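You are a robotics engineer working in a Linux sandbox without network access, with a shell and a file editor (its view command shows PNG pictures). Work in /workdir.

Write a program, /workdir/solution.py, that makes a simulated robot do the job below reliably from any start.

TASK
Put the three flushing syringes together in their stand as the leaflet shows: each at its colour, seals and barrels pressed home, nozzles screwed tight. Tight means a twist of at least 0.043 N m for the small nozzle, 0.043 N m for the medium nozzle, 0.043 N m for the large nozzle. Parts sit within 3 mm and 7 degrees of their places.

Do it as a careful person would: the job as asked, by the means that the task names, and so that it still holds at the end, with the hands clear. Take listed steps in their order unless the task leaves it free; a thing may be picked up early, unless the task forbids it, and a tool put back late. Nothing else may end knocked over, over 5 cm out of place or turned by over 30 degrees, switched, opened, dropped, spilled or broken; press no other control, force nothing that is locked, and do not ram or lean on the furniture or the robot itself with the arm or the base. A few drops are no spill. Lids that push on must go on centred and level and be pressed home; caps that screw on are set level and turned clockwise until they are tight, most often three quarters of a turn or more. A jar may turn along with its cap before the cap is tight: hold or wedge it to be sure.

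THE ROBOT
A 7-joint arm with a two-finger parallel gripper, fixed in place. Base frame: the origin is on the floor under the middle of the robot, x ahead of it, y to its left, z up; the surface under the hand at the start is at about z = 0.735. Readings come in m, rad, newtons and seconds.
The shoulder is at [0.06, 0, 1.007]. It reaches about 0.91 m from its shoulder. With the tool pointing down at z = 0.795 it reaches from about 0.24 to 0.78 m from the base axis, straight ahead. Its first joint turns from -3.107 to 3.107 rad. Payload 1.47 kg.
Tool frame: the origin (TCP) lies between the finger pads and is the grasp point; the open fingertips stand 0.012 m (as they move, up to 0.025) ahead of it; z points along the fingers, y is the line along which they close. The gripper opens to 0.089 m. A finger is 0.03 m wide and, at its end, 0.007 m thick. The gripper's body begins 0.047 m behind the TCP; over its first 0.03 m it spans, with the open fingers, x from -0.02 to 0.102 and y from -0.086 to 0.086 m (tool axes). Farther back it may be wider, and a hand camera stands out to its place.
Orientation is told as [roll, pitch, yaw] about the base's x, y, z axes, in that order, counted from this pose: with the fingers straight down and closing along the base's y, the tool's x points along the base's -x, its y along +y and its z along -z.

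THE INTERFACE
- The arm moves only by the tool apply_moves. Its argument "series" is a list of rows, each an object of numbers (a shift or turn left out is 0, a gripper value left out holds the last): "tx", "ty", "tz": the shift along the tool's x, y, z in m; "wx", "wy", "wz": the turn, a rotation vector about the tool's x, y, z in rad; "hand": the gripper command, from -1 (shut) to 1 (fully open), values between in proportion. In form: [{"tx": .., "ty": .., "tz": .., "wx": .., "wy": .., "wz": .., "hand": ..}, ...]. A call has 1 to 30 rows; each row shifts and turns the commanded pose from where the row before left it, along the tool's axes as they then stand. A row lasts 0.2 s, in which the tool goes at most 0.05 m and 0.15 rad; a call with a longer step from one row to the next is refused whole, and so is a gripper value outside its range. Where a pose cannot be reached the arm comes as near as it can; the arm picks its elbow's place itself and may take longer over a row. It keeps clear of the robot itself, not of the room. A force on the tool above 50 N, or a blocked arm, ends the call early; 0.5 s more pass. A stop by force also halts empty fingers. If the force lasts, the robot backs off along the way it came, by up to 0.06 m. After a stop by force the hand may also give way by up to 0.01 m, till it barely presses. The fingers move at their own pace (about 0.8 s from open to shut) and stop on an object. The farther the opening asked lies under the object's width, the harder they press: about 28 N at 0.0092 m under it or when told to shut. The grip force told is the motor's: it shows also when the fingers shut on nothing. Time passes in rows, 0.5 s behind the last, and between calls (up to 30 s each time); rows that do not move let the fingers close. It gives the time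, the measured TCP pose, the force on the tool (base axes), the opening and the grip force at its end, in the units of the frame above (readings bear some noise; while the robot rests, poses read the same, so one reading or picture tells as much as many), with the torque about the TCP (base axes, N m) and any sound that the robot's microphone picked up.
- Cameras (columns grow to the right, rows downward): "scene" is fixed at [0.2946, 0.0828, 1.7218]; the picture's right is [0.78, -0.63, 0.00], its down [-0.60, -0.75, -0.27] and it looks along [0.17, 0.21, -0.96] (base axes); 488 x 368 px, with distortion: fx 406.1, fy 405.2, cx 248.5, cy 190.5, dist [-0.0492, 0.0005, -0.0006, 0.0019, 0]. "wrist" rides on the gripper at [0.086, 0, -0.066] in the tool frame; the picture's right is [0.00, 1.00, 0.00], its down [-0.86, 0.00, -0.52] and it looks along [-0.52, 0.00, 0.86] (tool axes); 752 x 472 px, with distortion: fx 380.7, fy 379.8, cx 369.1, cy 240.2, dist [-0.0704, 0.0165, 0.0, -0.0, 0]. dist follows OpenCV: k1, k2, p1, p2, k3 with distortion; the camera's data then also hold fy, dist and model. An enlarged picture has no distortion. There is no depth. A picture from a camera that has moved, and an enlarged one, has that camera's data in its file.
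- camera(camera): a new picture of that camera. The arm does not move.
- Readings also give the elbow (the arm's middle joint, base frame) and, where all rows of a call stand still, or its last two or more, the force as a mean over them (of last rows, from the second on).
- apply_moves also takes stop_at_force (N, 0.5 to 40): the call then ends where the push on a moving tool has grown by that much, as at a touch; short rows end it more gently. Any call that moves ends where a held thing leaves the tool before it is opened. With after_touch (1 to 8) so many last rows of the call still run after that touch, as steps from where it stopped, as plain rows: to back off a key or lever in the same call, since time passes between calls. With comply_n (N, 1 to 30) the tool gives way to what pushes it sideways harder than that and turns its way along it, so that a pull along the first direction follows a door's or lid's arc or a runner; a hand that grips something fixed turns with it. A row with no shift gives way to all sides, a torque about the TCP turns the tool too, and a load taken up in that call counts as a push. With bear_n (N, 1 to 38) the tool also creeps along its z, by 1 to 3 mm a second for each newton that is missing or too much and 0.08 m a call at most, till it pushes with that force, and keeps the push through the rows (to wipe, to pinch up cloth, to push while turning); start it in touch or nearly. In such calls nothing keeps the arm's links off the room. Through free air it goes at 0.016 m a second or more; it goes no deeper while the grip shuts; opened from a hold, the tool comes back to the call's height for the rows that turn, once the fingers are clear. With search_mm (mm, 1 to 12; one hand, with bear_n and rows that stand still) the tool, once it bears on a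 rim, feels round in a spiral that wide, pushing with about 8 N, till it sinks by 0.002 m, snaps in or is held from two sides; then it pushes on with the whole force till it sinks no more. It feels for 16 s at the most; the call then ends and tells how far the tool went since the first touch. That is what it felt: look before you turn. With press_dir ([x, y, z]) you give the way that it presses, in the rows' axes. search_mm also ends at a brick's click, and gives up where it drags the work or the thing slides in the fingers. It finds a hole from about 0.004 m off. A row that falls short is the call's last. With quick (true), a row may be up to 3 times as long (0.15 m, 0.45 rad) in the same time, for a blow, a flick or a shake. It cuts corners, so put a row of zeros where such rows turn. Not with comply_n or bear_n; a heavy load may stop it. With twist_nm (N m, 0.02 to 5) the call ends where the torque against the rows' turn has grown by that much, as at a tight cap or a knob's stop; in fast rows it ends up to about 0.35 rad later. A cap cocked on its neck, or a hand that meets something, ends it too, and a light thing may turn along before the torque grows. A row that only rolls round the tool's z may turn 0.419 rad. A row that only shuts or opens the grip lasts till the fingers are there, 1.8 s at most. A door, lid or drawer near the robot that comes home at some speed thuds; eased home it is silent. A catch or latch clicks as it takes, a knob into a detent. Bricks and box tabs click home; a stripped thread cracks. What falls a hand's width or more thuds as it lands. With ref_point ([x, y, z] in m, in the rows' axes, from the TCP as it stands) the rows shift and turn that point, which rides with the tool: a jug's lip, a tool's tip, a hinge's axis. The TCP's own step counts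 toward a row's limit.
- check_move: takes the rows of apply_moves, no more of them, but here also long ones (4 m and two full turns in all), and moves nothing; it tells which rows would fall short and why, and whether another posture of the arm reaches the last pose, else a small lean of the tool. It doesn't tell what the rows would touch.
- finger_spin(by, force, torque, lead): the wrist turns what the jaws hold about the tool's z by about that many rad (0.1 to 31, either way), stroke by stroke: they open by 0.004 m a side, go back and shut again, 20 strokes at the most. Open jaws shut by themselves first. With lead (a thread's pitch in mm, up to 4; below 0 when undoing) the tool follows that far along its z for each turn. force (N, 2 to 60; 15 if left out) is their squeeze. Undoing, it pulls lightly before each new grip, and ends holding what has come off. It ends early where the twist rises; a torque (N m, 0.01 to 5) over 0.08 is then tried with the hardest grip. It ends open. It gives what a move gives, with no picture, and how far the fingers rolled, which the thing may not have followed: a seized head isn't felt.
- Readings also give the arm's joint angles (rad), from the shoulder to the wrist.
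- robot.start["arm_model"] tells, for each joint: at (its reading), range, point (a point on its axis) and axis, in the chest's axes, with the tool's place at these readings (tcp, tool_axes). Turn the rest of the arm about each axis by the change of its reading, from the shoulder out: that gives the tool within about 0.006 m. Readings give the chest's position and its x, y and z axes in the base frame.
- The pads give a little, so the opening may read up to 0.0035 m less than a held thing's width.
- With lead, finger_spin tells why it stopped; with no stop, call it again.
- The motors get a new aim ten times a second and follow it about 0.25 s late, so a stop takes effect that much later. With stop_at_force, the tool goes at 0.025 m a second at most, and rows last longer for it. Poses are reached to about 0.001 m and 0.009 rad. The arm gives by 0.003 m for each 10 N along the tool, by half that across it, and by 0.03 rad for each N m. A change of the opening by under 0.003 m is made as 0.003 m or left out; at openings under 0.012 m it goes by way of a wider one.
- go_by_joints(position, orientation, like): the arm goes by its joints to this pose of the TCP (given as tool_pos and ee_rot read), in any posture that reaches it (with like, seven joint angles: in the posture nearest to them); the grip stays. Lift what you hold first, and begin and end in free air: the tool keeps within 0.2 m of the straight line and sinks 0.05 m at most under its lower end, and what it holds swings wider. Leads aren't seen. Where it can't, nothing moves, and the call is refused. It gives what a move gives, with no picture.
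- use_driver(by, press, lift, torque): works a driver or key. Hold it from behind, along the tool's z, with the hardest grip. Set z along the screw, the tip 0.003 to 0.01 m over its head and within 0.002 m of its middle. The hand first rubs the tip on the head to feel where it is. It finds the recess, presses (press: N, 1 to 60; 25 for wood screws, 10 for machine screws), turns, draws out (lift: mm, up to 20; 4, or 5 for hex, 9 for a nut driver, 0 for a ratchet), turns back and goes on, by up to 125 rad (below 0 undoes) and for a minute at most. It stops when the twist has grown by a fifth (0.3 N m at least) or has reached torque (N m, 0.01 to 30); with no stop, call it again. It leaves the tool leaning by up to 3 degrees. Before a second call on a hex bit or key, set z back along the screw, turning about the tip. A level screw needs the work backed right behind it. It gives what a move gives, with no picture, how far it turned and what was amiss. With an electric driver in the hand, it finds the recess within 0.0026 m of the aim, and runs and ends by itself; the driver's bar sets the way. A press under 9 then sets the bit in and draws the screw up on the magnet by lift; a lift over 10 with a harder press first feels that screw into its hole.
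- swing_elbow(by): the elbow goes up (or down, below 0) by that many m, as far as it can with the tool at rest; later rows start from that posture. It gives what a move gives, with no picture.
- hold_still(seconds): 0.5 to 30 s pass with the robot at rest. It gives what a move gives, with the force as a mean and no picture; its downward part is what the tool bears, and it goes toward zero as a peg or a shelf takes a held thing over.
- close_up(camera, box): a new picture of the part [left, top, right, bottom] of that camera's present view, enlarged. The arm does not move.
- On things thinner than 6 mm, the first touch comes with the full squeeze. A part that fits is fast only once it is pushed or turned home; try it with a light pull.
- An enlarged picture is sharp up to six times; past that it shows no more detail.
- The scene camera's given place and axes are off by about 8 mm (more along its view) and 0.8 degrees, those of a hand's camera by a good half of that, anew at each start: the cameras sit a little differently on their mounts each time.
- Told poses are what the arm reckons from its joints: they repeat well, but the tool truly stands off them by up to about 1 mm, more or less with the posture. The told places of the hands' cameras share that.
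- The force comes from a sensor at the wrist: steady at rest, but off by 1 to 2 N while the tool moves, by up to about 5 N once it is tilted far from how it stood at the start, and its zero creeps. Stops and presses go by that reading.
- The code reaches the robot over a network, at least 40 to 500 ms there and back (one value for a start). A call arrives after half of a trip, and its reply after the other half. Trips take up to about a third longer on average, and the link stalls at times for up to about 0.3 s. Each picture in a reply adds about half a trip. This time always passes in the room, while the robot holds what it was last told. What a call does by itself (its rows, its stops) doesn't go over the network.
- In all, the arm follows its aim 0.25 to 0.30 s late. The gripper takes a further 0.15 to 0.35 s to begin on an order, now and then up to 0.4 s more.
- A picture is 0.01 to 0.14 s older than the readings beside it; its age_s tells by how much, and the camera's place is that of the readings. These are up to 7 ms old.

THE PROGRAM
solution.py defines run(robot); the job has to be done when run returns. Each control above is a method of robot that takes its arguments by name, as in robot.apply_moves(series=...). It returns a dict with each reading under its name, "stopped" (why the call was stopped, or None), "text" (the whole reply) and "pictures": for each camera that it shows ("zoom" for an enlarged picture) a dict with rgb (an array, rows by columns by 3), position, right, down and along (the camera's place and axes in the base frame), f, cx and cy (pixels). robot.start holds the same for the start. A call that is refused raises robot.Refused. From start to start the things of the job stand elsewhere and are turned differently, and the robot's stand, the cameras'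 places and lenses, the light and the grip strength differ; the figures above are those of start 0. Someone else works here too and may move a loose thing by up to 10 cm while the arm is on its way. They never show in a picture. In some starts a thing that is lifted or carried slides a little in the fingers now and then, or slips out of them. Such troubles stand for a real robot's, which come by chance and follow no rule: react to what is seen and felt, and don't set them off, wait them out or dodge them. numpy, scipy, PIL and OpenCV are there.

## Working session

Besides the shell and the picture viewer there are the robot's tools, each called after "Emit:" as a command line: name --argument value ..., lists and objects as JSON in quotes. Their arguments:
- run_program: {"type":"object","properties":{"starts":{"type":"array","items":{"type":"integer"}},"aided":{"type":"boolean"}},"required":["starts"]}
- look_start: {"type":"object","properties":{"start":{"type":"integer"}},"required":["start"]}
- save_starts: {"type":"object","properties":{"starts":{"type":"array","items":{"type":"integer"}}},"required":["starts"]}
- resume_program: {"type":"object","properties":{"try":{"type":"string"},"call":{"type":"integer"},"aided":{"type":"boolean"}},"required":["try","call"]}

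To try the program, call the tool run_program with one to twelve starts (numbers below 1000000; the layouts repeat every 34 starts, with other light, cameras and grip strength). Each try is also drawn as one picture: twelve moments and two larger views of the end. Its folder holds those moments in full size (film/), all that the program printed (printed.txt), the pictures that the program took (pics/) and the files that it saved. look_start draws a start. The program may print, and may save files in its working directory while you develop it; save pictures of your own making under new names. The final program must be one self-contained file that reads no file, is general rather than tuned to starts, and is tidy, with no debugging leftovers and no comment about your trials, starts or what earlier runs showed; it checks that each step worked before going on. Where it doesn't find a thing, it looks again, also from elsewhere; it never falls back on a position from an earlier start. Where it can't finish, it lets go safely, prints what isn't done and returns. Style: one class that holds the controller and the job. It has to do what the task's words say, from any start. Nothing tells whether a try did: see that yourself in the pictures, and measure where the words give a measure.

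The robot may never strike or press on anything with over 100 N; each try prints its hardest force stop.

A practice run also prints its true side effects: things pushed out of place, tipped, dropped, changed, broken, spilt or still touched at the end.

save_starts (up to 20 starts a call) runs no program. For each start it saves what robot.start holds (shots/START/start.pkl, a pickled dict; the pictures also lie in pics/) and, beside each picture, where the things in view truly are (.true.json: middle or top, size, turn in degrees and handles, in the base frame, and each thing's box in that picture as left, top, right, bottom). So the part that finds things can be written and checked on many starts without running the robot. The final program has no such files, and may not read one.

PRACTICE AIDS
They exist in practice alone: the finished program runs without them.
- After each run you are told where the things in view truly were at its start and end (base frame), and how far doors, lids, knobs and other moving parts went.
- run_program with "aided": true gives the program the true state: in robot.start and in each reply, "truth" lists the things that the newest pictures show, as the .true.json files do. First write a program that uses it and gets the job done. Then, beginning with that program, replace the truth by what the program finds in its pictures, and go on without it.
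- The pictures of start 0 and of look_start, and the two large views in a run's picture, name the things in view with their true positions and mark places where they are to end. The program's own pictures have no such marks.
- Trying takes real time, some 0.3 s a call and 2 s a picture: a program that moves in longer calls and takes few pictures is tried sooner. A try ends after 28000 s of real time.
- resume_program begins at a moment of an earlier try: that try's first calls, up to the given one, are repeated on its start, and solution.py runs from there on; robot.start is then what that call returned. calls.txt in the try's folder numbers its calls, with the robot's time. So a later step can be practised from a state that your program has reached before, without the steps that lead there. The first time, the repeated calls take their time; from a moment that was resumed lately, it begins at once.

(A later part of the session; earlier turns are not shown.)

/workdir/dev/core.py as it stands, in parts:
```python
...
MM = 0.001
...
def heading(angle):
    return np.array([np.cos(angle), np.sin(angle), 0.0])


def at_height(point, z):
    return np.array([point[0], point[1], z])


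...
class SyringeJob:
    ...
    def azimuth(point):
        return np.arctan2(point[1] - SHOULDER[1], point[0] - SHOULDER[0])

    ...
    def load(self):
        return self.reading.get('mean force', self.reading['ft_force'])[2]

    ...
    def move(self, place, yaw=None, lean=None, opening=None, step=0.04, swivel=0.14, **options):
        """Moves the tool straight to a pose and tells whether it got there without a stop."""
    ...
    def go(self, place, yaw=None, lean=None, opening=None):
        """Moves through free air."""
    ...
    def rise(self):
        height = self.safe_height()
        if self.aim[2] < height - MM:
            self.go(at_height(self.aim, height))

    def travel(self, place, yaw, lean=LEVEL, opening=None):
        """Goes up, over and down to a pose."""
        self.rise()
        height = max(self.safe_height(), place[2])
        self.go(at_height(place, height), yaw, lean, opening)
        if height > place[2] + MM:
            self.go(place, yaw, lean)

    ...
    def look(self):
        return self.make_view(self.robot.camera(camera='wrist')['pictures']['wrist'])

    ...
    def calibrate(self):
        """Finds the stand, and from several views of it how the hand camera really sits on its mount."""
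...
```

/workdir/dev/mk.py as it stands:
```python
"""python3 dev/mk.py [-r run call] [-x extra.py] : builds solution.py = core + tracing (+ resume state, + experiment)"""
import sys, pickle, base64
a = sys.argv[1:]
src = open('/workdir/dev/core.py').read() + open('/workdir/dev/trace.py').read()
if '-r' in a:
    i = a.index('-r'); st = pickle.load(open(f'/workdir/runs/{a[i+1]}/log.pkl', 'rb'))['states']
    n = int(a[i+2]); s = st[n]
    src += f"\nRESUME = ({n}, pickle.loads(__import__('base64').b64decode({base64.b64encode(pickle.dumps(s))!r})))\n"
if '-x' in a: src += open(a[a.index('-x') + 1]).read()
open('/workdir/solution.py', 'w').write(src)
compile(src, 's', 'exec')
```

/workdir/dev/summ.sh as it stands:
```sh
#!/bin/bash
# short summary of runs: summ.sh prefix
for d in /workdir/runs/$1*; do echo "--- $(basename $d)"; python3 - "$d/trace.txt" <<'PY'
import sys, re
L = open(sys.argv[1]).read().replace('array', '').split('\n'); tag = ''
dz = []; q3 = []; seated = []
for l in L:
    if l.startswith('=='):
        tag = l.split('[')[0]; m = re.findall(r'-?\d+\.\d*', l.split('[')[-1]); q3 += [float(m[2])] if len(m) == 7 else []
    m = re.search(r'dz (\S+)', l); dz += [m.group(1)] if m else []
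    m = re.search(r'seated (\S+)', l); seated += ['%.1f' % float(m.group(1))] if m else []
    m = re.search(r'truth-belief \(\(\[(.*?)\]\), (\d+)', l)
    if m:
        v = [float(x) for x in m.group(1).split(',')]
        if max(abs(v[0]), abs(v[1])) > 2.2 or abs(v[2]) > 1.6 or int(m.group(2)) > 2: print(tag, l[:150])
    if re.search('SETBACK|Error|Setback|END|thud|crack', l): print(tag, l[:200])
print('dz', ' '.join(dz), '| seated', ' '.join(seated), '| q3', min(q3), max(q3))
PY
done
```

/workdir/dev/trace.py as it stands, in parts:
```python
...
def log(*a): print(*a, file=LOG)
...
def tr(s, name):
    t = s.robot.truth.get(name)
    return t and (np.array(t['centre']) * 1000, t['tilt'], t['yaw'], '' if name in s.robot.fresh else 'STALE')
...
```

Emit:
run_program --starts '[6,12,16,17,18,19,34,35,36,37,38,39]' --aided true

```text
start 6: the program ran to its end; ended at 749 s after 658 calls; force stops 0; side effects: none; picture: runs/026_start6/film.png
truly, at the start (base frame, m): syringe stand middle [0.549, 0.399, 0.745], turned 108.0 degrees; small plunger middle [0.308, 0.573, 0.789], turned -49.0 degrees; medium plunger middle [0.251, 0.524, 0.795], turned -49.0 degrees; large plunger middle [0.364, 0.622, 0.801], turned -49.0 degrees; small seal middle [0.417, 0.561, 0.745], turned -49.0 degrees; small barrel middle [0.706, 0.052, 0.788], turned -33.0 degrees; small nozzle middle [0.681, 0.157, 0.758], turned -33.0 degrees; medium seal middle [0.36, 0.512, 0.745], turned -49.0 degrees; medium barrel middle [0.787, 0.179, 0.793], turned -33.0 degrees; medium nozzle middle [0.64, 0.094, 0.758], turned -33.0 degrees; large seal middle [0.303, 0.463, 0.745], turned -49.0 degrees; large barrel middle [0.746, 0.115, 0.8], turned -33.0 degrees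; large nozzle middle [0.721, 0.221, 0.758], turned -33.0 degrees; plunger tray middle [0.334, 0.543, 0.739], turned -49.0 degrees
truly, at the end (base frame, m): syringe stand middle [0.549, 0.399, 0.745], turned 108.0 degrees; medium plunger middle [0.54, 0.397, 0.799], turned -85.0 degrees; large plunger middle [0.514, 0.477, 0.805], turned -58.0 degrees; small barrel middle [0.567, 0.315, 0.815], turned -9.0 degrees; small nozzle middle [0.567, 0.315, 0.873], turned -15.0 degrees; medium seal middle [0.54, 0.397, 0.855], turned -77.0 degrees; medium barrel middle [0.54, 0.397, 0.82], turned -14.0 degrees; medium nozzle middle [0.54, 0.397, 0.885], turned -9.0 degrees; large seal middle [0.514, 0.477, 0.868], turned -60.0 degrees; large barrel middle [0.514, 0.477, 0.827], turned 13.0 degrees; large nozzle middle [0.514, 0.477, 0.898], turned 5.0 degrees; plunger tray middle [0.334, 0.543, 0.739], turned -49.0 degrees
All three syringes are put together.

start 12: the program ran to its end; ended at 746 s after 660 calls; force stops 0; side effects: none; picture: runs/026_start12/film.png
truly, at the start (base frame, m): syringe stand middle [0.502, 0.292, 0.745], turned 164.0 degrees; small plunger middle [0.282, 0.562, 0.789], turned -22.0 degrees; medium plunger middle [0.254, 0.493, 0.795], turned -22.0 degrees; large plunger middle [0.311, 0.631, 0.801], turned -22.0 degrees; small seal middle [0.385, 0.601, 0.745], turned -22.0 degrees; small barrel middle [0.696, 0.064, 0.788], turned -45.0 degrees; small nozzle middle [0.694, 0.172, 0.758], turned -45.0 degrees; medium seal middle [0.356, 0.532, 0.745], turned -22.0 degrees; medium barrel middle [0.802, 0.17, 0.793], turned -45.0 degrees; medium nozzle middle [0.641, 0.119, 0.758], turned -45.0 degrees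; large seal middle [0.328, 0.462, 0.745], turned -22.0 degrees; large barrel middle [0.749, 0.117, 0.8], turned -45.0 degrees; large nozzle middle [0.746, 0.225, 0.758], turned -45.0 degrees
truly, at the end (base frame, m): syringe stand middle [0.502, 0.292, 0.745], turned 164.0 degrees; small plunger middle [0.582, 0.262, 0.793], turned -72.0 degrees; medium plunger middle [0.499, 0.284, 0.799], turned -59.0 degrees; small seal middle [0.582, 0.262, 0.844], turned -65.0 degrees; small barrel middle [0.581, 0.262, 0.815], turned -34.0 degrees; small nozzle middle [0.582, 0.262, 0.874], turned -31.0 degrees; medium seal middle [0.499, 0.284, 0.855], turned -52.0 degrees; medium barrel middle [0.499, 0.284, 0.82], turned -27.0 degrees; medium nozzle middle [0.499, 0.284, 0.885], turned -24.0 degrees; large seal middle [0.417, 0.307, 0.868], turned -40.0 degrees; large barrel middle [0.417, 0.307, 0.827], turned -14.0 degrees; large nozzle middle [0.417, 0.307, 0.898], turned -22.0 degrees; plunger tray middle [0.319, 0.547, 0.739], turned -22.0 degrees
All three syringes are put together.

start 16: the program ran to its end; ended at 737 s after 657 calls; force stops 0; side effects: none; picture: runs/026_start16/film.png
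truly, at the start (base frame, m): syringe stand middle [0.477, 0.333, 0.745], turned -172.0 degrees; small plunger middle [0.25, 0.506, 0.789], turned -36.0 degrees; medium plunger middle [0.206, 0.445, 0.795], turned -36.0 degrees; large plunger middle [0.294, 0.567, 0.801], turned -36.0 degrees; small seal middle [0.359, 0.52, 0.745], turned -36.0 degrees; small barrel middle [0.673, 0.086, 0.788], turned -52.0 degrees; small nozzle middle [0.685, 0.194, 0.758], turned -52.0 degrees; medium seal middle [0.315, 0.459, 0.745], turned -36.0 degrees; medium barrel middle [0.792, 0.178, 0.793], turned -52.0 degrees; medium nozzle middle [0.625, 0.148, 0.758], turned -52.0 degrees; large seal middle [0.271, 0.399, 0.745], turned -36.0 degrees; large barrel middle [0.732, 0.132, 0.8], turned -52.0 degrees; large nozzle middle [0.744, 0.24, 0.758], turned -52.0 degrees; plunger tray middle [0.282, 0.483, 0.739], turned -36.0 degrees; hand wheel middle [0.052, 0.741, 0.748], turned -45.0 degrees
truly, at the end (base frame, m): syringe stand middle [0.477, 0.333, 0.745], turned -172.0 degrees; small plunger middle [0.561, 0.337, 0.793], turned -85.0 degrees; medium plunger middle [0.477, 0.325, 0.799], turned -74.0 degrees; small seal middle [0.561, 0.337, 0.844], turned -75.0 degrees; small barrel middle [0.561, 0.337, 0.815], turned -40.0 degrees; small nozzle middle [0.561, 0.337, 0.874], turned -44.0 degrees; medium seal middle [0.477, 0.325, 0.855], turned -64.0 degrees; medium barrel middle [0.477, 0.325, 0.82], turned -31.0 degrees; medium nozzle middle [0.477, 0.325, 0.885], turned -33.0 degrees; large seal middle [0.393, 0.313, 0.868], turned -59.0 degrees; large barrel middle [0.393, 0.313, 0.827], turned -25.0 degrees; large nozzle middle [0.393, 0.313, 0.898],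 turned -30.0 degrees; plunger tray middle [0.282, 0.483, 0.739], turned -36.0 degrees
All three syringes are put together.

start 17: the program ran to its end; ended at 858 s after 669 calls; force stops 0; side effects: none; picture: runs/026_start17/film.png
truly, at the start (base frame, m): syringe stand middle [0.44, 0.357, 0.745], turned 65.0 degrees; small plunger middle [0.202, 0.607, 0.789], turned -52.0 degrees; medium plunger middle [0.143, 0.561, 0.795], turned -52.0 degrees; large plunger middle [0.261, 0.654, 0.801], turned -52.0 degrees; small seal middle [0.31, 0.591, 0.745], turned -52.0 degrees; small barrel middle [0.577, 0.017, 0.788], turned -41.0 degrees; small nozzle middle [0.568, 0.125, 0.758], turned -41.0 degrees; medium seal middle [0.251, 0.544, 0.745], turned -52.0 degrees; medium barrel middle [0.676, 0.13, 0.793], turned -41.0 degrees; medium nozzle middle [0.518, 0.068, 0.758], turned -41.0 degrees; large seal middle [0.193, 0.498, 0.745], turned -52.0 degrees; large barrel middle [0.626, 0.073, 0.8], turned -41.0 degrees; large nozzle middle [0.617, 0.181, 0.758], turned -41.0 degrees; barrel tray middle [0.598, 0.098, 0.739], turned -41.0 degrees
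truly, at the end (base frame, m): syringe stand middle [0.44, 0.357, 0.745], turned 65.0 degrees; small seal middle [0.396, 0.283, 0.844], turned -87.0 degrees; small barrel middle [0.396, 0.283, 0.815], turned -12.0 degrees; small nozzle middle [0.396, 0.283, 0.873], turned -24.0 degrees; medium barrel middle [0.432, 0.36, 0.82], turned -17.0 degrees; large seal middle [0.467, 0.438, 0.868], turned -84.0 degrees; large barrel middle [0.467, 0.438, 0.827], turned -6.0 degrees; large nozzle middle [0.467, 0.438, 0.898], turned -17.0 degrees; plunger tray middle [0.227, 0.576, 0.739], turned -52.0 degrees
All three syringes are put together.

start 18: the program ran to its end; ended at 676 s after 656 calls; force stops 0; side effects: none; picture: runs/026_start18/film.png
truly, at the start (base frame, m): syringe stand middle [0.372, 0.408, 0.745], turned -122.0 degrees; small plunger middle [0.242, 0.655, 0.789], turned -48.0 degrees; medium plunger middle [0.187, 0.605, 0.795], turned -48.0 degrees; large plunger middle [0.298, 0.706, 0.801], turned -48.0 degrees; small seal middle [0.351, 0.647, 0.745], turned -48.0 degrees; small barrel middle [0.529, 0.219, 0.788], turned -61.0 degrees; small nozzle middle [0.556, 0.323, 0.758], turned -61.0 degrees; medium seal middle [0.296, 0.596, 0.745], turned -48.0 degrees; medium barrel middle [0.659, 0.292, 0.793], turned -61.0 degrees; medium nozzle middle [0.49, 0.287, 0.758], turned -61.0 degrees; large seal middle [0.241, 0.546, 0.745], turned -48.0 degrees; large barrel middle [0.594, 0.255, 0.8], turned -61.0 degrees; large nozzle middle [0.621, 0.36, 0.758], turned -61.0 degrees; plunger tray middle [0.269, 0.626, 0.739], turned -48.0 degrees
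truly, at the end (base frame, m): syringe stand middle [0.372, 0.408, 0.745], turned -122.0 degrees; small plunger middle [0.423, 0.476, 0.793], turned -81.0 degrees; medium plunger middle [0.378, 0.403, 0.799], turned -76.0 degrees; small seal middle [0.423, 0.476, 0.844], turned -72.0 degrees; small barrel middle [0.423, 0.476, 0.815], turned -45.0 degrees; small nozzle middle [0.423, 0.476, 0.874], turned -45.0 degrees; medium seal middle [0.378, 0.403, 0.855], turned -65.0 degrees; medium barrel middle [0.378, 0.403, 0.82], turned -38.0 degrees; medium nozzle middle [0.378, 0.403, 0.885], turned -44.0 degrees; large seal middle [0.333, 0.331, 0.868], turned -69.0 degrees; large barrel middle [0.333, 0.331, 0.827], turned -35.0 degrees; large nozzle middle [0.333, 0.331, 0.898], turned -42.0 degrees; barrel tray middle [0.575, 0.288, 0.739], turned -61.0 degrees
All three syringes are put together.

start 19: the program ran to its end; ended at 692 s after 654 calls; force stops 0; side effects: none; picture: runs/026_start19/film.png
truly, at the start (base frame, m): syringe stand middle [0.488, 0.401, 0.745], turned 83.0 degrees; small plunger middle [0.24, 0.593, 0.789], turned -11.0 degrees; medium plunger middle [0.225, 0.519, 0.795], turned -11.0 degrees; large plunger middle [0.254, 0.666, 0.801], turned -11.0 degrees; small seal middle [0.333, 0.65, 0.745], turned -11.0 degrees; small barrel middle [0.633, 0.108, 0.788], turned -50.0 degrees; small nozzle middle [0.64, 0.216, 0.758], turned -50.0 degrees; medium seal middle [0.318, 0.577, 0.745], turned -11.0 degrees; medium barrel middle [0.748, 0.204, 0.793], turned -50.0 degrees; medium nozzle middle [0.583, 0.167, 0.758], turned -50.0 degrees; large seal middle [0.303, 0.503, 0.745], turned -11.0 degrees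; large barrel middle [0.691, 0.156, 0.8], turned -50.0 degrees; large nozzle middle [0.698, 0.264, 0.758], turned -50.0 degrees; barrel tray middle [0.666, 0.185, 0.739], turned -50.0 degrees
truly, at the end (base frame, m): syringe stand middle [0.488, 0.401, 0.745], turned 83.0 degrees; large plunger middle [0.489, 0.486, 0.805], turned -43.0 degrees; small barrel middle [0.469, 0.318, 0.815], turned -40.0 degrees; small nozzle middle [0.47, 0.318, 0.874], turned -44.0 degrees; medium seal middle [0.479, 0.402, 0.855], turned -36.0 degrees; medium barrel middle [0.479, 0.402, 0.82], turned -26.0 degrees; medium nozzle middle [0.479, 0.402, 0.885], turned -27.0 degrees; large seal middle [0.489, 0.486, 0.868], turned -33.0 degrees; large barrel middle [0.489, 0.486, 0.827], turned -22.0 degrees; large nozzle middle [0.489, 0.486, 0.898], turned -30.0 degrees; plunger tray middle [0.279, 0.585, 0.739], turned -11.0 degrees
All three syringes are put together.

start 34: the program ran to its end; ended at 694 s after 636 calls; force stops 0; side effects: none; picture: runs/026_start34/film.png
truly, at the start (base frame, m): syringe stand middle [0.441, 0.338, 0.745], turned -158.0 degrees; small plunger middle [0.303, 0.555, 0.789], turned -41.0 degrees; medium plunger middle [0.254, 0.498, 0.795], turned -41.0 degrees; large plunger middle [0.352, 0.612, 0.801], turned -41.0 degrees; small seal middle [0.412, 0.559, 0.745], turned -41.0 degrees; small barrel middle [0.6, 0.075, 0.788], turned -49.0 degrees; small nozzle middle [0.606, 0.183, 0.758], turned -49.0 degrees; medium seal middle [0.363, 0.503, 0.745], turned -41.0 degrees; medium barrel middle [0.714, 0.173, 0.793], turned -49.0 degrees; medium nozzle middle [0.549, 0.135, 0.758], turned -49.0 degrees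; large seal middle [0.315, 0.446, 0.745], turned -41.0 degrees; large barrel middle [0.657, 0.124, 0.8], turned -49.0 degrees; large nozzle middle [0.663, 0.232, 0.758], turned -49.0 degrees; plunger tray middle [0.333, 0.529, 0.739], turned -41.0 degrees
truly, at the end (base frame, m): syringe stand middle [0.441, 0.338, 0.745], turned -158.0 degrees; medium plunger middle [0.443, 0.331, 0.799], turned -74.0 degrees; large plunger middle [0.364, 0.299, 0.805], turned -69.0 degrees; small seal middle [0.522, 0.362, 0.844], turned -69.0 degrees; small barrel middle [0.522, 0.362, 0.815], turned -30.0 degrees; small nozzle middle [0.522, 0.362, 0.874], turned -38.0 degrees; medium seal middle [0.443, 0.331, 0.855], turned -64.0 degrees; medium barrel middle [0.443, 0.331, 0.82], turned -30.0 degrees; medium nozzle middle [0.443, 0.331, 0.885], turned -29.0 degrees; large seal middle [0.364, 0.299, 0.868], turned -64.0 degrees; large barrel middle [0.364, 0.299, 0.827], turned -25.0 degrees; large nozzle middle [0.364, 0.299, 0.898], turned -34.0 degrees; plunger tray middle [0.333, 0.529, 0.739], turned -41.0 degrees; barrel tray middle [0.632, 0.153, 0.739], turned -49.0 degrees
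All three syringes are put together.

start 35: the program ran to its end; ended at 684 s after 637 calls; force stops 0; side effects: none; picture: runs/026_start35/film.png
truly, at the start (base frame, m): syringe stand middle [0.479, 0.263, 0.745], turned 114.0 degrees; small plunger middle [0.212, 0.446, 0.789], turned -22.0 degrees; medium plunger middle [0.184, 0.376, 0.795], turned -22.0 degrees; large plunger middle [0.24, 0.515, 0.801], turned -22.0 degrees; small seal middle [0.314, 0.486, 0.745], turned -22.0 degrees; small barrel middle [0.642, 0.007, 0.788], turned -40.0 degrees; small nozzle middle [0.63, 0.114, 0.758], turned -40.0 degrees; medium seal middle [0.286, 0.416, 0.745], turned -22.0 degrees; medium barrel middle [0.738, 0.122, 0.793], turned -40.0 degrees; medium nozzle middle [0.582, 0.057, 0.758], turned -40.0 degrees; large seal middle [0.258, 0.346, 0.745], turned -22.0 degrees; large barrel middle [0.69, 0.064, 0.8], turned -40.0 degrees; large nozzle middle [0.678, 0.172, 0.758], turned -40.0 degrees; plunger tray middle [0.249, 0.431, 0.739], turned -22.0 degrees; barrel tray middle [0.661, 0.089, 0.739], turned -40.0 degrees
truly, at the end (base frame, m): syringe stand middle [0.479, 0.263, 0.745], turned 114.0 degrees; medium plunger middle [0.47, 0.26, 0.799], turned -63.0 degrees; large plunger middle [0.436, 0.338, 0.805], turned -53.0 degrees; small barrel middle [0.506, 0.182, 0.815], turned -28.0 degrees; small nozzle middle [0.506, 0.182, 0.874], turned -24.0 degrees; medium seal middle [0.47, 0.26, 0.855], turned -55.0 degrees; medium barrel middle [0.47, 0.26, 0.82], turned -20.0 degrees; medium nozzle middle [0.47, 0.26, 0.885], turned 6.0 degrees; large seal middle [0.436, 0.338, 0.868], turned -43.0 degrees; large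 barrel middle [0.436, 0.338, 0.827], turned -7.0 degrees; large nozzle middle [0.436, 0.338, 0.898], turned -15.0 degrees; plunger tray middle [0.249, 0.431, 0.739], turned -22.0 degrees
All three syringes are put together.

start 36: the program ran to its end; ended at 848 s after 668 calls; force stops 0; side effects: none; picture: runs/026_start36/film.png
truly, at the start (base frame, m): syringe stand middle [0.493, 0.375, 0.745], turned -170.0 degrees; small plunger middle [0.31, 0.578, 0.789], turned -47.0 degrees; medium plunger middle [0.256, 0.527, 0.795], turned -47.0 degrees; large plunger middle [0.365, 0.63, 0.801], turned -47.0 degrees; small seal middle [0.42, 0.572, 0.745], turned -47.0 degrees; small barrel middle [0.65, 0.164, 0.788], turned -50.0 degrees; small nozzle middle [0.659, 0.272, 0.758], turned -50.0 degrees; medium seal middle [0.365, 0.52, 0.745], turned -47.0 degrees; medium barrel middle [0.766, 0.259, 0.793], turned -50.0 degrees; medium nozzle middle [0.601, 0.224, 0.758], turned -50.0 degrees; large seal middle [0.31, 0.469, 0.745], turned -47.0 degrees; large barrel middle [0.708, 0.212, 0.8], turned -50.0 degrees; large nozzle middle [0.716, 0.32, 0.758], turned -50.0 degrees
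truly, at the end (base frame, m): syringe stand middle [0.493, 0.375, 0.745], turned -170.0 degrees; small plunger middle [0.579, 0.383, 0.793], turned -86.0 degrees; medium plunger middle [0.494, 0.366, 0.799], turned -83.0 degrees; small seal middle [0.579, 0.383, 0.844], turned -79.0 degrees; small barrel middle [0.579, 0.383, 0.815], turned -42.0 degrees; small nozzle middle [0.579, 0.383, 0.873], turned -109.0 degrees; medium barrel middle [0.494, 0.366, 0.82], turned -37.0 degrees; medium nozzle middle [0.494, 0.366, 0.885], turned -35.0 degrees; large seal middle [0.41, 0.351, 0.868], turned -64.0 degrees; large barrel middle [0.41, 0.351, 0.827], turned -23.0 degrees; large nozzle middle [0.41, 0.351, 0.898], turned -8.0 degrees; plunger tray middle [0.338, 0.549, 0.739], turned -47.0 degrees
All three syringes are put together.

start 37: the program ran to its end; ended at 880 s after 639 calls; force stops 0; side effects: none; picture: runs/026_start37/film.png
truly, at the start (base frame, m): syringe stand middle [0.436, 0.372, 0.745], turned -104.0 degrees; small plunger middle [0.233, 0.544, 0.789], turned -52.0 degrees; medium plunger middle [0.173, 0.498, 0.795], turned -52.0 degrees; large plunger middle [0.292, 0.59, 0.801], turned -52.0 degrees; small seal middle [0.341, 0.527, 0.745], turned -52.0 degrees; small barrel middle [0.597, 0.095, 0.788], turned -38.0 degrees; small nozzle middle [0.581, 0.202, 0.758], turned -38.0 degrees; medium seal middle [0.282, 0.481, 0.745], turned -52.0 degrees; medium barrel middle [0.689, 0.214, 0.793], turned -38.0 degrees; medium nozzle middle [0.535, 0.143, 0.758], turned -38.0 degrees; large seal middle [0.223, 0.435, 0.745], turned -52.0 degrees; large barrel middle [0.643, 0.154, 0.8], turned -38.0 degrees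; large nozzle middle [0.627, 0.262, 0.758], turned -38.0 degrees; barrel tray middle [0.613, 0.178, 0.739], turned -38.0 degrees
truly, at the end (base frame, m): syringe stand middle [0.436, 0.372, 0.745], turned -104.0 degrees; small plunger middle [0.464, 0.452, 0.793], turned -85.0 degrees; medium plunger middle [0.443, 0.369, 0.799], turned -89.0 degrees; small barrel middle [0.464, 0.452, 0.815], turned -8.0 degrees; small nozzle middle [0.464, 0.452, 0.874], turned -13.0 degrees; medium seal middle [0.443, 0.369, 0.855], turned -78.0 degrees; medium barrel middle [0.443, 0.369, 0.82], turned -17.0 degrees; medium nozzle middle [0.443, 0.369, 0.885], turned -10.0 degrees; large seal middle [0.422, 0.287, 0.868], turned -83.0 degrees; large barrel middle [0.422, 0.287, 0.827], turned -15.0 degrees; large nozzle middle [0.423, 0.287, 0.898], turned -24.0 degrees; barrel tray middle [0.613, 0.178, 0.739], turned -38.0 degrees; plunger tray middle [0.257, 0.513, 0.739], turned -52.0 degrees
All three syringes are put together.

start 38: the program ran to its end; ended at 755 s after 663 calls; force stops 0; side effects: none; picture: runs/026_start38/film.png
truly, at the start (base frame, m): syringe stand middle [0.449, 0.391, 0.745], turned 47.0 degrees; small plunger middle [0.284, 0.563, 0.789], turned -56.0 degrees; medium plunger middle [0.222, 0.521, 0.795], turned -56.0 degrees; large plunger middle [0.346, 0.605, 0.801], turned -56.0 degrees; small seal middle [0.391, 0.539, 0.745], turned -56.0 degrees; small barrel middle [0.57, 0.115, 0.788], turned -62.0 degrees; small nozzle middle [0.6, 0.219, 0.758], turned -62.0 degrees; medium seal middle [0.329, 0.497, 0.745], turned -56.0 degrees; medium barrel middle [0.703, 0.185, 0.793], turned -62.0 degrees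; medium nozzle middle [0.534, 0.184, 0.758], turned -62.0 degrees; large seal middle [0.267, 0.455, 0.745], turned -56.0 degrees; large barrel middle [0.637, 0.15, 0.8], turned -62.0 degrees; large nozzle middle [0.667, 0.254, 0.758], turned -62.0 degrees; barrel tray middle [0.619, 0.184, 0.739], turned -62.0 degrees
truly, at the end (base frame, m): syringe stand middle [0.449, 0.391, 0.745], turned 47.0 degrees; small plunger middle [0.384, 0.334, 0.793], turned -85.0 degrees; medium plunger middle [0.443, 0.396, 0.799], turned -87.0 degrees; large plunger middle [0.501, 0.458, 0.805], turned -70.0 degrees; small seal middle [0.384, 0.334, 0.844], turned -75.0 degrees; small barrel middle [0.384, 0.334, 0.815], turned -35.0 degrees; small nozzle middle [0.384, 0.334, 0.873], turned -44.0 degrees; medium seal middle [0.443, 0.396, 0.855], turned -77.0 degrees; medium barrel middle [0.443, 0.396, 0.82], turned -36.0 degrees; medium nozzle middle [0.443, 0.396, 0.885], turned -42.0 degrees; large seal middle [0.501, 0.458, 0.868], turned -71.0 degrees; large barrel middle [0.501, 0.458, 0.827], turned -27.0 degrees; large nozzle middle [0.501, 0.458, 0.898], turned -34.0 degrees; plunger tray middle [0.306, 0.53, 0.739], turned -56.0 degrees; barrel tray middle [0.619, 0.184, 0.739], turned -62.0 degrees
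All three syringes are put together.

start 39: the program ran to its end; ended at 803 s after 689 calls; force stops 0; side effects: none; picture: runs/026_start39/film.png
truly, at the start (base frame, m): syringe stand middle [0.545, 0.378, 0.745], turned -107.0 degrees; small plunger middle [0.332, 0.544, 0.789], turned -41.0 degrees; medium plunger middle [0.282, 0.488, 0.795], turned -41.0 degrees; large plunger middle [0.381, 0.6, 0.801], turned -41.0 degrees; small seal middle [0.441, 0.547, 0.745], turned -41.0 degrees; small barrel middle [0.694, 0.081, 0.788], turned -30.0 degrees; small nozzle middle [0.664, 0.185, 0.758], turned -30.0 degrees; medium seal middle [0.392, 0.491, 0.745], turned -41.0 degrees; medium barrel middle [0.769, 0.211, 0.793], turned -30.0 degrees; medium nozzle middle [0.627, 0.119, 0.758], turned -30.0 degrees; large seal middle [0.342, 0.435, 0.745], turned -41.0 degrees; large barrel middle [0.732, 0.146, 0.8], turned -30.0 degrees; large nozzle middle [0.701, 0.25, 0.758], turned -30.0 degrees; plunger tray middle [0.362, 0.518, 0.739], turned -41.0 degrees
truly, at the end (base frame, m): syringe stand middle [0.545, 0.378, 0.745], turned -107.0 degrees; medium plunger middle [0.552, 0.377, 0.799], turned -73.0 degrees; small barrel middle [0.576, 0.458, 0.815], turned -5.0 degrees; small nozzle middle [0.576, 0.458, 0.874], turned -15.0 degrees; medium seal middle [0.552, 0.377, 0.855], turned -63.0 degrees; medium barrel middle [0.552, 0.377, 0.82], turned -17.0 degrees; medium nozzle middle [0.552, 0.377, 0.885], turned -8.0 degrees; large seal middle [0.527, 0.294, 0.868], turned -63.0 degrees; large barrel middle [0.527, 0.294, 0.827], turned -6.0 degrees; large nozzle middle [0.527, 0.294, 0.898], turned -16.0 degrees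; plunger tray middle [0.362, 0.518, 0.739], turned -41.0 degrees; barrel tray middle [0.699, 0.165, 0.739], turned -30.0 degrees
All three syringes are put together.
```

```bash
cd /workdir; dev/summ.sh 026 | cut -c1-210; grep -h -E 'MISSED|SLID|inspected' runs/026*/trace.txt | sed 's/array//g' | cut -c1-170
```

```text
--- 026_start12
== #613 t685 screw large nozzle  END t 745.6 cpu 22.59007583
dz -0.0 0.4 0.4 -0.0 -0.1 0.1 0.6 0.1 0.7 -0.4 0.2 0.1 | seated -0.2 0.2 0.3 -0.3 -0.7 0.0 5.6 -0.6 0.5 -1.2 0.2 0.4 | q3 -0.66 1.06
--- 026_start16
== #605 t670 screw large nozzle  END t 736.9 cpu 22.885426276
dz 0.5 0.4 0.2 0.3 0.4 0.4 1.3 0.7 0.6 0.1 0.2 0.2 | seated 0.6 0.4 0.1 -0.0 0.1 0.5 6.4 0.7 0.6 -0.0 -0.3 0.7 | q3 0.01 0.79
--- 026_start17
== #38 t57 seat small plunger    in hand  gap 0.0148 truth-belief (([-0.5 , -2.32,  0.11]), 0, '')
== #612 t778 screw large nozzle  END t 857.9 cpu 21.513228552999998
dz 0.1 0.4 0.6 0.4 0.4 0.3 0.7 1.1 0.2 0.5 0.1 0.7 | seated -0.2 0.2 0.6 0.1 0.1 0.2 6.2 0.7 -0.2 0.1 0.0 1.0 | q3 -0.87 1.12
--- 026_start18
== #285 t278 seat small barrel    in hand SLID [-0.01  0.    1.64] tilt 0.0 gap 0.0232 truth-belief (([2.87, 0.49, 1.35]), 1, '')
== #329 t323 seat medium barrel    in hand  gap 0.0276 truth-belief (([ 2.29,  0.45, -0.03]), 0, '')
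== #612 t621 screw large nozzle  END t 675.6 cpu 21.441339409999998
dz 0.4 -0.2 0.1 0.4 0.2 0.5 1.6 0.0 0.6 0.2 0.0 0.2 | seated 0.3 -0.2 -0.1 -0.0 0.2 0.4 5.8 -0.4 0.7 -0.3 0.0 0.8 | q3 0.02 1.05
--- 026_start19
== #72 t84 seat medium plunger    in hand  gap 0.0191 truth-belief (([-2.26, -0.05,  0.73]), 0, '')
== #268 t275 seat small barrel    in hand  gap 0.0231 truth-belief (([-1.97, -0.19,  1.92]), 0, '')
== #598 t627 screw large nozzle  END t 692.0 cpu 21.412897234
dz 0.8 1.0 0.5 1.0 0.6 0.7 1.6 1.2 1.4 1.2 0.8 0.2 | seated 0.8 0.8 0.2 1.0 0.3 0.6 7.1 1.2 1.1 0.9 0.5 0.2 | q3 -0.68 0.73
--- 026_start34
== #593 t638 screw large nozzle  END t 694.5 cpu 21.916267255999998
dz 0.2 -0.1 0.3 0.3 -0.1 0.1 0.4 0.9 0.4 0.5 -0.4 1.0 | seated -0.3 -0.3 -0.3 0.1 -0.3 -0.2 5.9 0.3 -0.7 0.5 -0.7 0.5 | q3 0.0 1.07
--- 026_start35
== #589 t624 screw large nozzle  END t 684.0 cpu 21.825536594
dz 0.1 -0.0 0.5 0.3 0.7 0.2 0.8 0.4 0.9 0.2 0.5 0.7 | seated -0.1 0.1 -0.4 0.5 1.1 0.3 4.6 -0.2 0.6 0.0 0.5 0.3 | q3 -0.4 1.19
--- 026_start36
== #614 t774 screw large nozzle  END t 848.0 cpu 21.114534698
dz -0.3 -0.4 0.1 0.3 -0.2 0.2 1.1 0.1 0.3 0.0 -0.5 -0.4 | seated -0.4 -0.6 -0.1 -0.0 0.8 0.1 9.0 -0.5 -0.1 -0.5 -0.3 -0.4 | q3 -0.9 0.71
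--- 026_start37
== #38 t65 seat small plunger    in hand  gap 0.0149 truth-belief (([-0.92, -2.78, -1.1 ]), 1, '')
== #78 t117 seat medium plunger    in hand  gap 0.0192 truth-belief (([-1.24, -2.36, -0.52]), 1, '')
== #149 t208 seat small seal    in hand  gap 0.0177 truth-belief (([-1.19, -2.28, -0.29]), 0, '')
== #284 t375 seat small barrel    in hand  gap 0.0239 truth-belief (([-1.73, -3.07, -0.02]), 1, '')
== #329 t438 seat medium barrel    in hand  gap 0.0276 truth-belief (([-1.72, -2.91,  0.55]), 0, '')
== #421 t565 seat small nozzle    in hand  gap 0.0155 truth-belief (([-1.28, -2.21, -0.06]), 0, '')
== #498 t679 seat medium nozzle    in hand  gap 0.0177 truth-belief (([-1.7 , -2.27, -0.04]), 0, '')
== #592 t809 screw large nozzle  END t 880.1 cpu 23.826048452000002
dz -0.6 0.0 -0.2 -0.1 -0.1 0.2 0.5 0.5 0.2 -0.2 0.1 -0.2 | seated -1.0 -0.1 -0.4 -0.4 -0.3 0.0 5.6 0.0 0.1 -0.4 0.1 -0.0 | q3 0.12 0.97
--- 026_start38
== #292 t312 seat small barrel    in hand  gap 0.0241 truth-belief (([ 0.79, -0.84,  2.09]), 0, '')
== #429 t475 seat small nozzle    in hand  gap 0.0155 truth-belief (([ 0.29, -0.72,  2.24]), 0, '')
== #509 t571 seat medium nozzle    in hand  gap 0.017 truth-belief (([ 1.01, -0.66,  1.74]), 0, '')
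== #609 t685 screw large nozzle  END t 754.9 cpu 22.520700818
dz 0.9 0.3 0.6 0.3 0.6 0.8 1.5 1.0 0.2 1.3 1.8 1.0 | seated 1.1 0.1 0.4 0.7 0.6 0.5 7.2 0.6 -0.4 1.9 1.5 1.1 | q3 -0.51 0.98
--- 026_start39
== #634 t733 screw large nozzle  END t 803.2 cpu 21.669158915
dz -0.5 -0.8 0.1 -0.5 0.0 -0.2 0.4 -0.0 0.1 0.1 0.2 0.3 | seated -1.4 -1.1 0.1 -1.1 -0.2 -0.0 3.5 -0.5 -2.3 -0.1 0.1 0.7 | q3 -0.09 0.45
--- 026_start6
== #601 t678 screw large nozzle  END t 749.0 cpu 20.509794214
dz 0.1 0.2 -0.1 0.1 -0.1 -0.4 0.7 -0.3 -0.4 0.0 0.4 -0.3 | seated -0.3 0.0 -0.4 1.3 -0.2 0.5 6.1 -0.8 -0.8 -0.1 0.5 -0.4 | q3 -0.08 0.55
  inspected (([804.05, 171.78, 792.95]), 0) -> (([801.79, 171.77, 794.2 ]), 0) (([802., 170., 793.]), 0, -45.0, '')
  in hand SLID [-0.01  0.    1.64] tilt 0.0 gap 0.0232 truth-belief (([2.87, 0.49, 1.35]), 1, '')
  in hand SLID [ 1.92  0.   -2.4 ] tilt -1.6 gap 0.0236 truth-belief (([-0.33,  0.74,  0.87]), 0, '')
  in hand SLID [ 0.   -0.    2.09] tilt 0.0 gap 0.0332 truth-belief (([ 1.22,  1.71, -0.37]), 0, '')
```

```bash
cd /workdir; grep -B1 -E 'SLID|inspected' runs/026*/trace.txt | sed 's/array//g' | cut -c1-190; sed -n '/seat small nozzle/,/locate medium nozzle/p' runs/026_start36/trace.txt | sed 's/array//g; s/stopped in row/row/' | cut -c1-200
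```

```text
runs/026_start12/trace.txt-== #298 t327 locate medium barrel [ 0.34  0.42  0.15  1.62 -0.07  1.12 -2.59]
runs/026_start12/trace.txt:  inspected (([804.05, 171.78, 792.95]), 0) -> (([801.79, 171.77, 794.2 ]), 0) (([802., 170., 793.]), 0, -45.0, '')
--
runs/026_start18/trace.txt-== #285 t278 seat small barrel [-0.27  0.43  0.76  2.01 -0.39  0.85 -2.37]
runs/026_start18/trace.txt:  in hand SLID [-0.01  0.    1.64] tilt 0.0 gap 0.0232 truth-belief (([2.87, 0.49, 1.35]), 1, '')
--
runs/026_start36/trace.txt-== #292 t350 seat small barrel [-0.06  0.65  0.42  1.56 -0.3   0.99 -2.46]
runs/026_start36/trace.txt:  in hand SLID [ 1.92  0.   -2.4 ] tilt -1.6 gap 0.0236 truth-belief (([-0.33,  0.74,  0.87]), 0, '')
--
runs/026_start39/trace.txt-      #387 t445 {'stop_at_force': 7} 9 [529.5 294.8 979.4] [0.0, 0.0, 0.059] F [0.5, 0.7, -0.1] Tz 0.0 gap 0.0332  stopped in row 7: the force on the tool changed 
runs/026_start39/trace.txt:  in hand SLID [ 0.   -0.    2.09] tilt 0.0 gap 0.0332 truth-belief (([ 1.22,  1.71, -0.37]), 0, '')
== #423 t525 seat small nozzle [ 0.6   0.87 -0.26  1.32  0.23  0.98  2.44]
  in hand  gap 0.016 truth-belief (([-0.32,  0.99, -0.31]), 0, '')
  target (([578.25, 381.14, 743.  ]), ([ 0.26, -0.1 ,  0.  ])) (([579., 383., 793.]), 0, -74.0, '')
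      #437 t546 {'stop_at_force': 3.5} 7 [578.9 382.5 888.3] [0.0, 0.004, 0.136] F [0.6, -0.1, 1.0] Tz 0.0 gap 0.016  row 7: the force on the tool changed by as much as was asked; th
  seated -0.5123415250313929 (([579., 382., 878.]), 0, -101.0, '')
== #440 t549 screw small nozzle [ 0.22  0.77  0.64  1.29 -0.45  1.22 -2.4 ]
      #454 t568 {'twist_nm': 0.065} 20 [578.9 382.1 884. ] [-0.005, 0.0, 1.615] F [0.9, -0.2, 3.1] Tz 0.03 gap 0.016  
      #462 t580  1 [578.2 382.1 884.9] [-0.002, -0.005, 0.134] F [0.0, -0.2, 5.1] Tz 0.0 gap 0.016  
      #463 t580  1 [579.2 382.7 884.9] [0.0, -0.009, 0.134] F [-0.4, -0.6, 9.7] Tz 0.01 gap 0.016  
      #464 t581  1 [578.7 382.6 884.8] [0.002, -0.014, 0.134] F [-0.4, -0.6, 12.0] Tz 0.02 gap 0.016  
      #465 t582  1 [578.7 382.8 884.7] [0.004, -0.016, 0.133] F [-0.4, -0.8, 14.5] Tz 0.01 gap 0.016  
      #466 t587 {'twist_nm': 0.065} 20 [579.5 382.5 882.5] [-0.014, -0.007, 1.621] F [0.0, -0.8, 13.6] Tz 0.02 gap 0.016  
      #467 t588  1 [578.3 382.5 882.9] [-0.009, 0.0, 1.621] F [0.8, -0.2, 3.2] Tz 0.01 gap 0.016  
      #474 t598  1 [578.3 382.5 884.7] [-0.005, -0.005, 0.136] F [0.1, -0.4, 4.9] Tz 0.01 gap 0.0157  
      #475 t599  1 [579.2 383.1 884.6] [-0.003, -0.009, 0.136] F [-0.4, -0.7, 9.8] Tz 0.01 gap 0.0157  
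      #476 t600  1 [578.9 383.  884.5] [0.0, -0.014, 0.136] F [-0.2, -0.9, 13.3] Tz 0.01 gap 0.0157  
      #477 t601  1 [578.1 382.2 884.4] [0.004, -0.016, 0.136] F [0.1, -0.1, 14.5] Tz 0.01 gap 0.0157  
      #478 t602  1 [578.5 381.5 884.2] [0.004, -0.017, 0.136] F [0.1, 0.0, 15.6] Tz 0.02 gap 0.0157  
      #479 t608 {'twist_nm': 0.065} 29 [579.3 381.4 883.7] [-0.005, 0.017, -2.897] F [0.4, -0.1, 1.2] Tz 0.01 gap 0.0157  row 19: the torque grew by the amount asked; the commanded pose 
      #481 t610  1 [578.9 383.3 883.4] [0.0, 0.003, -2.897] F [0.5, -0.7, 5.8] Tz 0.01 gap 0.0157  
      #482 t611  1 [579.5 383.4 883.3] [-0.002, 0.007, -2.895] F [-0.2, -0.9, 10.7] Tz 0.02 gap 0.0157  
      #483 t612  1 [579.6 383.8 883.2] [-0.004, 0.01, -2.897] F [-0.1, -1.3, 13.9] Tz 0.02 gap 0.0157  
      #484 t613  1 [578.5 383.4 883.1] [-0.004, 0.016, -2.897] F [0.7, -0.7, 15.2] Tz 0.01 gap 0.0157  
      #485 t614 {'twist_nm': 0.065} 20 [579.  383.  883.4] [-0.007, 0.012, -2.939] F [0.4, -0.6, 2.1] Tz 0.0 gap 0.0157  row 3: the torque grew by the amount asked; the commanded pose i
      #487 t616  1 [578.9 382.9 883.4] [-0.002, 0.004, -2.939] F [0.5, -0.1, 6.3] Tz 0.01 gap 0.0157  
      #488 t617  1 [579.1 383.3 883.3] [-0.001, 0.009, -2.939] F [0.0, -0.8, 10.9] Tz 0.01 gap 0.0157  
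      #489 t618  1 [579.4 383.4 883.2] [-0.003, 0.012, -2.939] F [-0.1, -1.0, 14.0] Tz 0.01 gap 0.0157  
      #490 t619  1 [578.9 383.3 883.1] [-0.003, 0.014, -2.939] F [0.6, -1.0, 15.3] Tz 0.02 gap 0.0157  
      #491 t620 {'twist_nm': 0.065} 21 [578.5 382.8 883.4] [-0.007, 0.01, -2.965] F [0.4, -0.2, 1.9] Tz 0.0 gap 0.0157  row 2: the torque grew by the amount asked; the commanded pose i
  screwed [(([579., 383., 793.]), 0, -86.0, ''), (([579., 383., 844.]), 0, -79.0, ''), (([579., 383., 815.]), 0, -42.0, ''), (([578., 383., 873.]), 0, -109.0, '')]
== #496 t625 locate medium nozzle [ 0.59  0.64  0.08  1.22 -0.05  1.28  0.48]
```

```bash
cd /workdir; cat dev/t_hold.py; sed -n '/seat large barrel/,/press large barrel/p' runs/026_start39/trace.txt | sed 's/array//g; s/stopped in row/row/' | cut -c1-170
```

```text
import off, numpy as np, sys, glob, os, core
from core import *
np.set_printoptions(precision=1, suppress=True, linewidth=200)
runs = [os.path.basename(r) for r in sorted(glob.glob('/workdir/runs/02[23]*'))]
def meas(j, v, sx, sz, st):
    part, pose, axes = j.held, j.held_pose(v), v.tool_axes
    fr = shifts(axes[:, 0] * sx * MM, axes[:, 2] * sz * MM) + turns(axes[:, 1] * st)
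    r, q = j.fit_shape([v], part.profile, part.colour, pose, fr, (5 * MM, 3 * MM, 1.5 * MM, 0.7 * MM), pivot=part.grip - 0.017)
    h = j.in_hand(v, r); d = (h.base - j.hold.base) * 1000
    return np.array([d[0], d[2], np.degrees(np.arcsin(h.axis[0]) - np.arcsin(j.hold.axis[0])), q])
for sx, sz, st in ((2, 3, 0.03), (0.1, 5, 0.03), (0.01, 5, 0.0001)):
    res = {k: [] for k in KINDS}
    for run in runs:
        j = off.job(core); L = off.pics(run); ref = {}; seen = set()
        for p in L:
            if p['cam'] == 'zoom' and p['tag'].split()[0] in ('lifted', 'seat') and p['tag'] not in seen and p['held']:
                seen.add(p['tag']); v = off.view(core, j, p); m = meas(j, v, sx, sz, st)
                if p['tag'].startswith('lifted'): ref[p['held']] = m
                elif run == '023_start6' and p['held'] == 'medium plunger': print('   slid:', ref[p['held']], m)
                else: res[j.held.kind].append(np.r_[ref[p['held']], m, (m - ref[p['held']])[:3]])
    print('freedom', sx, sz, st)
    for k in KINDS:
        a = np.array(res[k]); print('  %-8s' % k, 'seat mean', a[:, 4:7].mean(0), 'sd', a[:, 4:7].std(0), 'max', abs(a[:, 4:7]).max(0), 'qmin %.2f %.2f' % (a[:, 3].min(), a[:, 7].min()), '| diff sd', a[:, 8:].std(0), 'max', abs(a[:, 8:]).max(0))
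== #368 t427 seat large barrel [ 0.07  0.92  0.27  1.   -0.22  1.25 -2.54]
  in hand  gap 0.0332 truth-belief (([1.31, 1.69, 0.23]), 0, '')
  target (([528.91, 293.42, 743.  ]), ([-0.24, -0.1 ,  0.  ])) (([528., 294., 805.]), 0, -71.0, '')
      #387 t445 {'stop_at_force': 7} 9 [529.5 294.8 979.4] [0.0, 0.0, 0.059] F [0.5, 0.7, -0.1] Tz 0.0 gap 0.0332  row 7: the force on the tool changed by as much as was 
  in hand SLID [ 0.   -0.    2.09] tilt 0.0 gap 0.0332 truth-belief (([ 1.22,  1.71, -0.37]), 0, '')
  target (([528.9 , 293.18, 743.  ]), ([-0.25, -0.06,  0.  ])) (([528., 294., 805.]), 0, -71.0, '')
      #403 t459 {'stop_at_force': 7} 9 [528.9 294.4 971.7] [0.002, -0.001, 0.059] F [0.7, 1.1, 0.1] Tz 0.0 gap 0.0332  
      #404 t465 {'stop_at_force': 4.5} 26 [528.8 294.8 875. ] [0.0, -0.001, 0.059] F [0.3, 0.5, 0.7] Tz 0.0 gap 0.0332  row 26: the force on the tool changed by as much a
  seated -2.2666621669048883 (([528., 295., 828.]), 0, -10.0, '')
== #407 t468 press large barrel [ 0.21  0.4   0.4   1.83 -0.19  0.95 -2.51]
```

```bash
cd /workdir; cat > dev/t_mv.py <<'E'
import pickle, glob, sys, numpy as np, os
for d in sorted(glob.glob(f'/workdir/runs/{sys.argv[1]}*')):
    if not os.path.exists(d + '/log.pkl'): continue
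    L = pickle.load(open(d + '/log.pkl', 'rb')); L = L['pics'] if isinstance(L, dict) else L
    last = {}; touched = set(); out = []
    for p in L:
        if p.get('held'): touched.add(p['held'])
        for t in p['truth'] or []:
            c = np.array(t['centre'])
            if t['name'] in last and t['name'] not in touched and np.linalg.norm(c - last[t['name']][0]) > 0.004: out.append((t['name'], last[t['name']][1], p['n'], round(p.get('clock', 0)), np.round((c - last[t['name']][0]) * 1000).tolist()))
            last[t['name']] = c, p['n']
    if out: print(os.path.basename(d), out[:4])
E
python3 dev/t_mv.py 026; python3 dev/t_mv.py 02[23]; python3 dev/t_mv.py 021; ls runs | tr '\n' ' '
```

```text
023_start9 [('large nozzle', 589, 593, 616, [-78.0, -53.0, 0.0])]
002_start0 003_start0 004_start0 005_start0 005_start1 006_start0 007_start0 008_start0 009_start0 010_start0 011_start0 012_start0 013_start0 014_start0 015_start0 016_start0 017_start0 018_start0 019_start0 020_start1 020_start2 020_start3 020_start4 021_start4 022_start5 022_start6 022_start7 022_start8 023_start10 023_start11 023_start12 023_start13 023_start14 023_start15 023_start6 023_start9 024_start1 024_start2 024_start3 024_start4 024_start5 024_start7 025_start1 025_start2 025_start3 025_start5 026_start12 026_start16 026_start17 026_start18 026_start19 026_start34 026_start35 026_start36 026_start37 026_start38 026_start39 026_start6 
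```

```bash
cd /workdir; cat > dev/x6.py <<'E'

def main(s):
    s.calibrate()
    d = heading(s.stand[2]); d = d if d[1] > 0 else -d
    yaw = s.azimuth(s.stand) - 0.5
    p = at_height(s.stand, 0.772) - d * 0.155
    s.travel(at_height(p, 0.9), yaw, opening=0); s.go(p)
    for f in (3, 8, 15):
        s.move(s.aim + d * 0.025, step=2 * MM, stop_at_force=f); s.look(); print(f, np.round(s.tool - p, 4), s.reading['ft_force'], tr(s, 'syringe stand'))
    s.move(s.aim - d * 0.01); s.rise(); s.look(); print(tr(s, 'syringe stand'))
E
python3 dev/mk.py -x dev/x6.py; python3 - <<'E'
import pickle, numpy as np
for i in range(20):
    s = pickle.load(open(f'/workdir/shots/{i}/start.pkl','rb')); print(i, s['chest position'], np.round(s['arm_model']['joints'][1]['point'],3) if i==0 and 'joints' in s['arm_model'] else '', s['tool_pos'], end=' | ')
E
```

```text
0 [0.0002, -0.0, 1.0069]  [0.195, 0.4223, 1.0797] | 1 [-0.0002, -0.0, 1.007]  [0.3882, 0.0403, 1.0613] | 2 [0.0002, 0.0001, 1.0071]  [0.3209, 0.3088, 1.0444] | 3 [0.0, -0.0001, 1.007]  [0.128, 0.3771, 1.0289] | 4 [0.0001, -0.0001, 1.0071]  [0.445, 0.1255, 0.9825] | 5 [0.0001, 0.0, 1.007]  [0.4567, 0.0755, 0.9854] | 6 [0.0002, -0.0, 1.007]  [0.1866, 0.3074, 1.0657] | 7 [0.0001, 0.0003, 1.007]  [0.4181, -0.0201, 1.0145] | 8 [0.0001, 0.0, 1.007]  [0.4152, -0.0285, 1.0865] | 9 [0.0001, -0.0001, 1.007]  [0.4567, 0.1707, 1.0664] | 10 [0.0, 0.0, 1.0069]  [0.3732, 0.1382, 0.9915] | 11 [-0.0001, -0.0002, 1.0069]  [0.3759, 0.3787, 1.0862] | 12 [-0.0001, 0.0001, 1.0069]  [0.3828, 0.1503, 1.0579] | 13 [-0.0, 0.0, 1.0069]  [0.2387, 0.297, 1.0107] | 14 [-0.0002, 0.0002, 1.0069]  [0.3623, 0.3379, 1.0122] | 15 [-0.0, -0.0001, 1.0069]  [0.4113, 0.2126, 1.0731] | 16 [-0.0001, -0.0, 1.0068]  [0.1236, 0.4057, 0.9787] | 17 [-0.0001, -0.0, 1.0069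]  [0.4029, 0.0609, 1.037] | 18 [0.0001, -0.0001, 1.0069]  [0.233, 0.4019, 1.0414] | 19 [-0.0, 0.0, 1.007]  [0.3955, 0.1359, 1.0862] | 
```

Emit:
run_program --starts '[1]' --aided true

```text
start 1: the program ran to its end; ended at 46 s after 28 calls; force stops 0; side effects: none; picture: runs/027_start1/film.png
truly, at the start (base frame, m): syringe stand middle [0.479, 0.263, 0.745], turned 114.0 degrees; small plunger middle [0.212, 0.446, 0.789], turned -22.0 degrees; medium plunger middle [0.184, 0.376, 0.795], turned -22.0 degrees; large plunger middle [0.24, 0.515, 0.801], turned -22.0 degrees; small seal middle [0.314, 0.486, 0.745], turned -22.0 degrees; small barrel middle [0.642, 0.007, 0.788], turned -40.0 degrees; small nozzle middle [0.63, 0.114, 0.758], turned -40.0 degrees; medium seal middle [0.286, 0.416, 0.745], turned -22.0 degrees; medium barrel middle [0.738, 0.122, 0.793], turned -40.0 degrees; medium nozzle middle [0.582, 0.057, 0.758], turned -40.0 degrees; large seal middle [0.258, 0.346, 0.745], turned -22.0 degrees; large barrel middle [0.69, 0.064, 0.8], turned -40.0 degrees; large nozzle middle [0.678, 0.172, 0.758], turned -40.0 degrees; barrel tray middle [0.661, 0.089, 0.739], turned -40.0 degrees
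truly, at the end (base frame, m): syringe stand middle [0.47, 0.284, 0.745], turned 113.0 degrees; small plunger middle [0.212, 0.446, 0.789], turned -22.0 degrees; medium plunger middle [0.184, 0.376, 0.795], turned -22.0 degrees; large plunger middle [0.24, 0.515, 0.801], turned -22.0 degrees; small seal middle [0.314, 0.486, 0.745], turned -22.0 degrees; small barrel middle [0.642, 0.007, 0.788], turned -40.0 degrees; small nozzle middle [0.63, 0.114, 0.758], turned -40.0 degrees; medium seal middle [0.286, 0.416, 0.745], turned -22.0 degrees; medium barrel middle [0.738, 0.122, 0.793], turned -40.0 degrees; medium nozzle middle [0.582, 0.057, 0.758], turned -40.0 degrees; large seal middle [0.258, 0.346, 0.745], turned -22.0 degrees; large barrel middle [0.69, 0.064, 0.8], turned -40.0 degrees; large nozzle middle [0.678, 0.172, 0.758], turned -40.0 degrees; barrel tray middle [0.661, 0.089, 0.739], turned -40.0 degrees; leaflet middle [0.675, 0.479, 0.868], turned -35.0 degrees; plunger tray middle [0.249, 0.431, 0.739], turned -22.0 degrees
3 [-0.01  0.01  0.  ] [0.3, -0.4, -0.2] (array([479., 263., 745.]), 0, 114.0, '')
8 [-0.01  0.02  0.  ] [-0.5, 0.5, 0.0] (array([477., 268., 745.]), 0, 114.0, '')
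15 [-0.02  0.03  0.  ] [2.1, -7.3, 2.1] (array([470., 284., 745.]), 0, 113.0, '')
(array([470., 284., 745.]), 0, 113.0, '')
```

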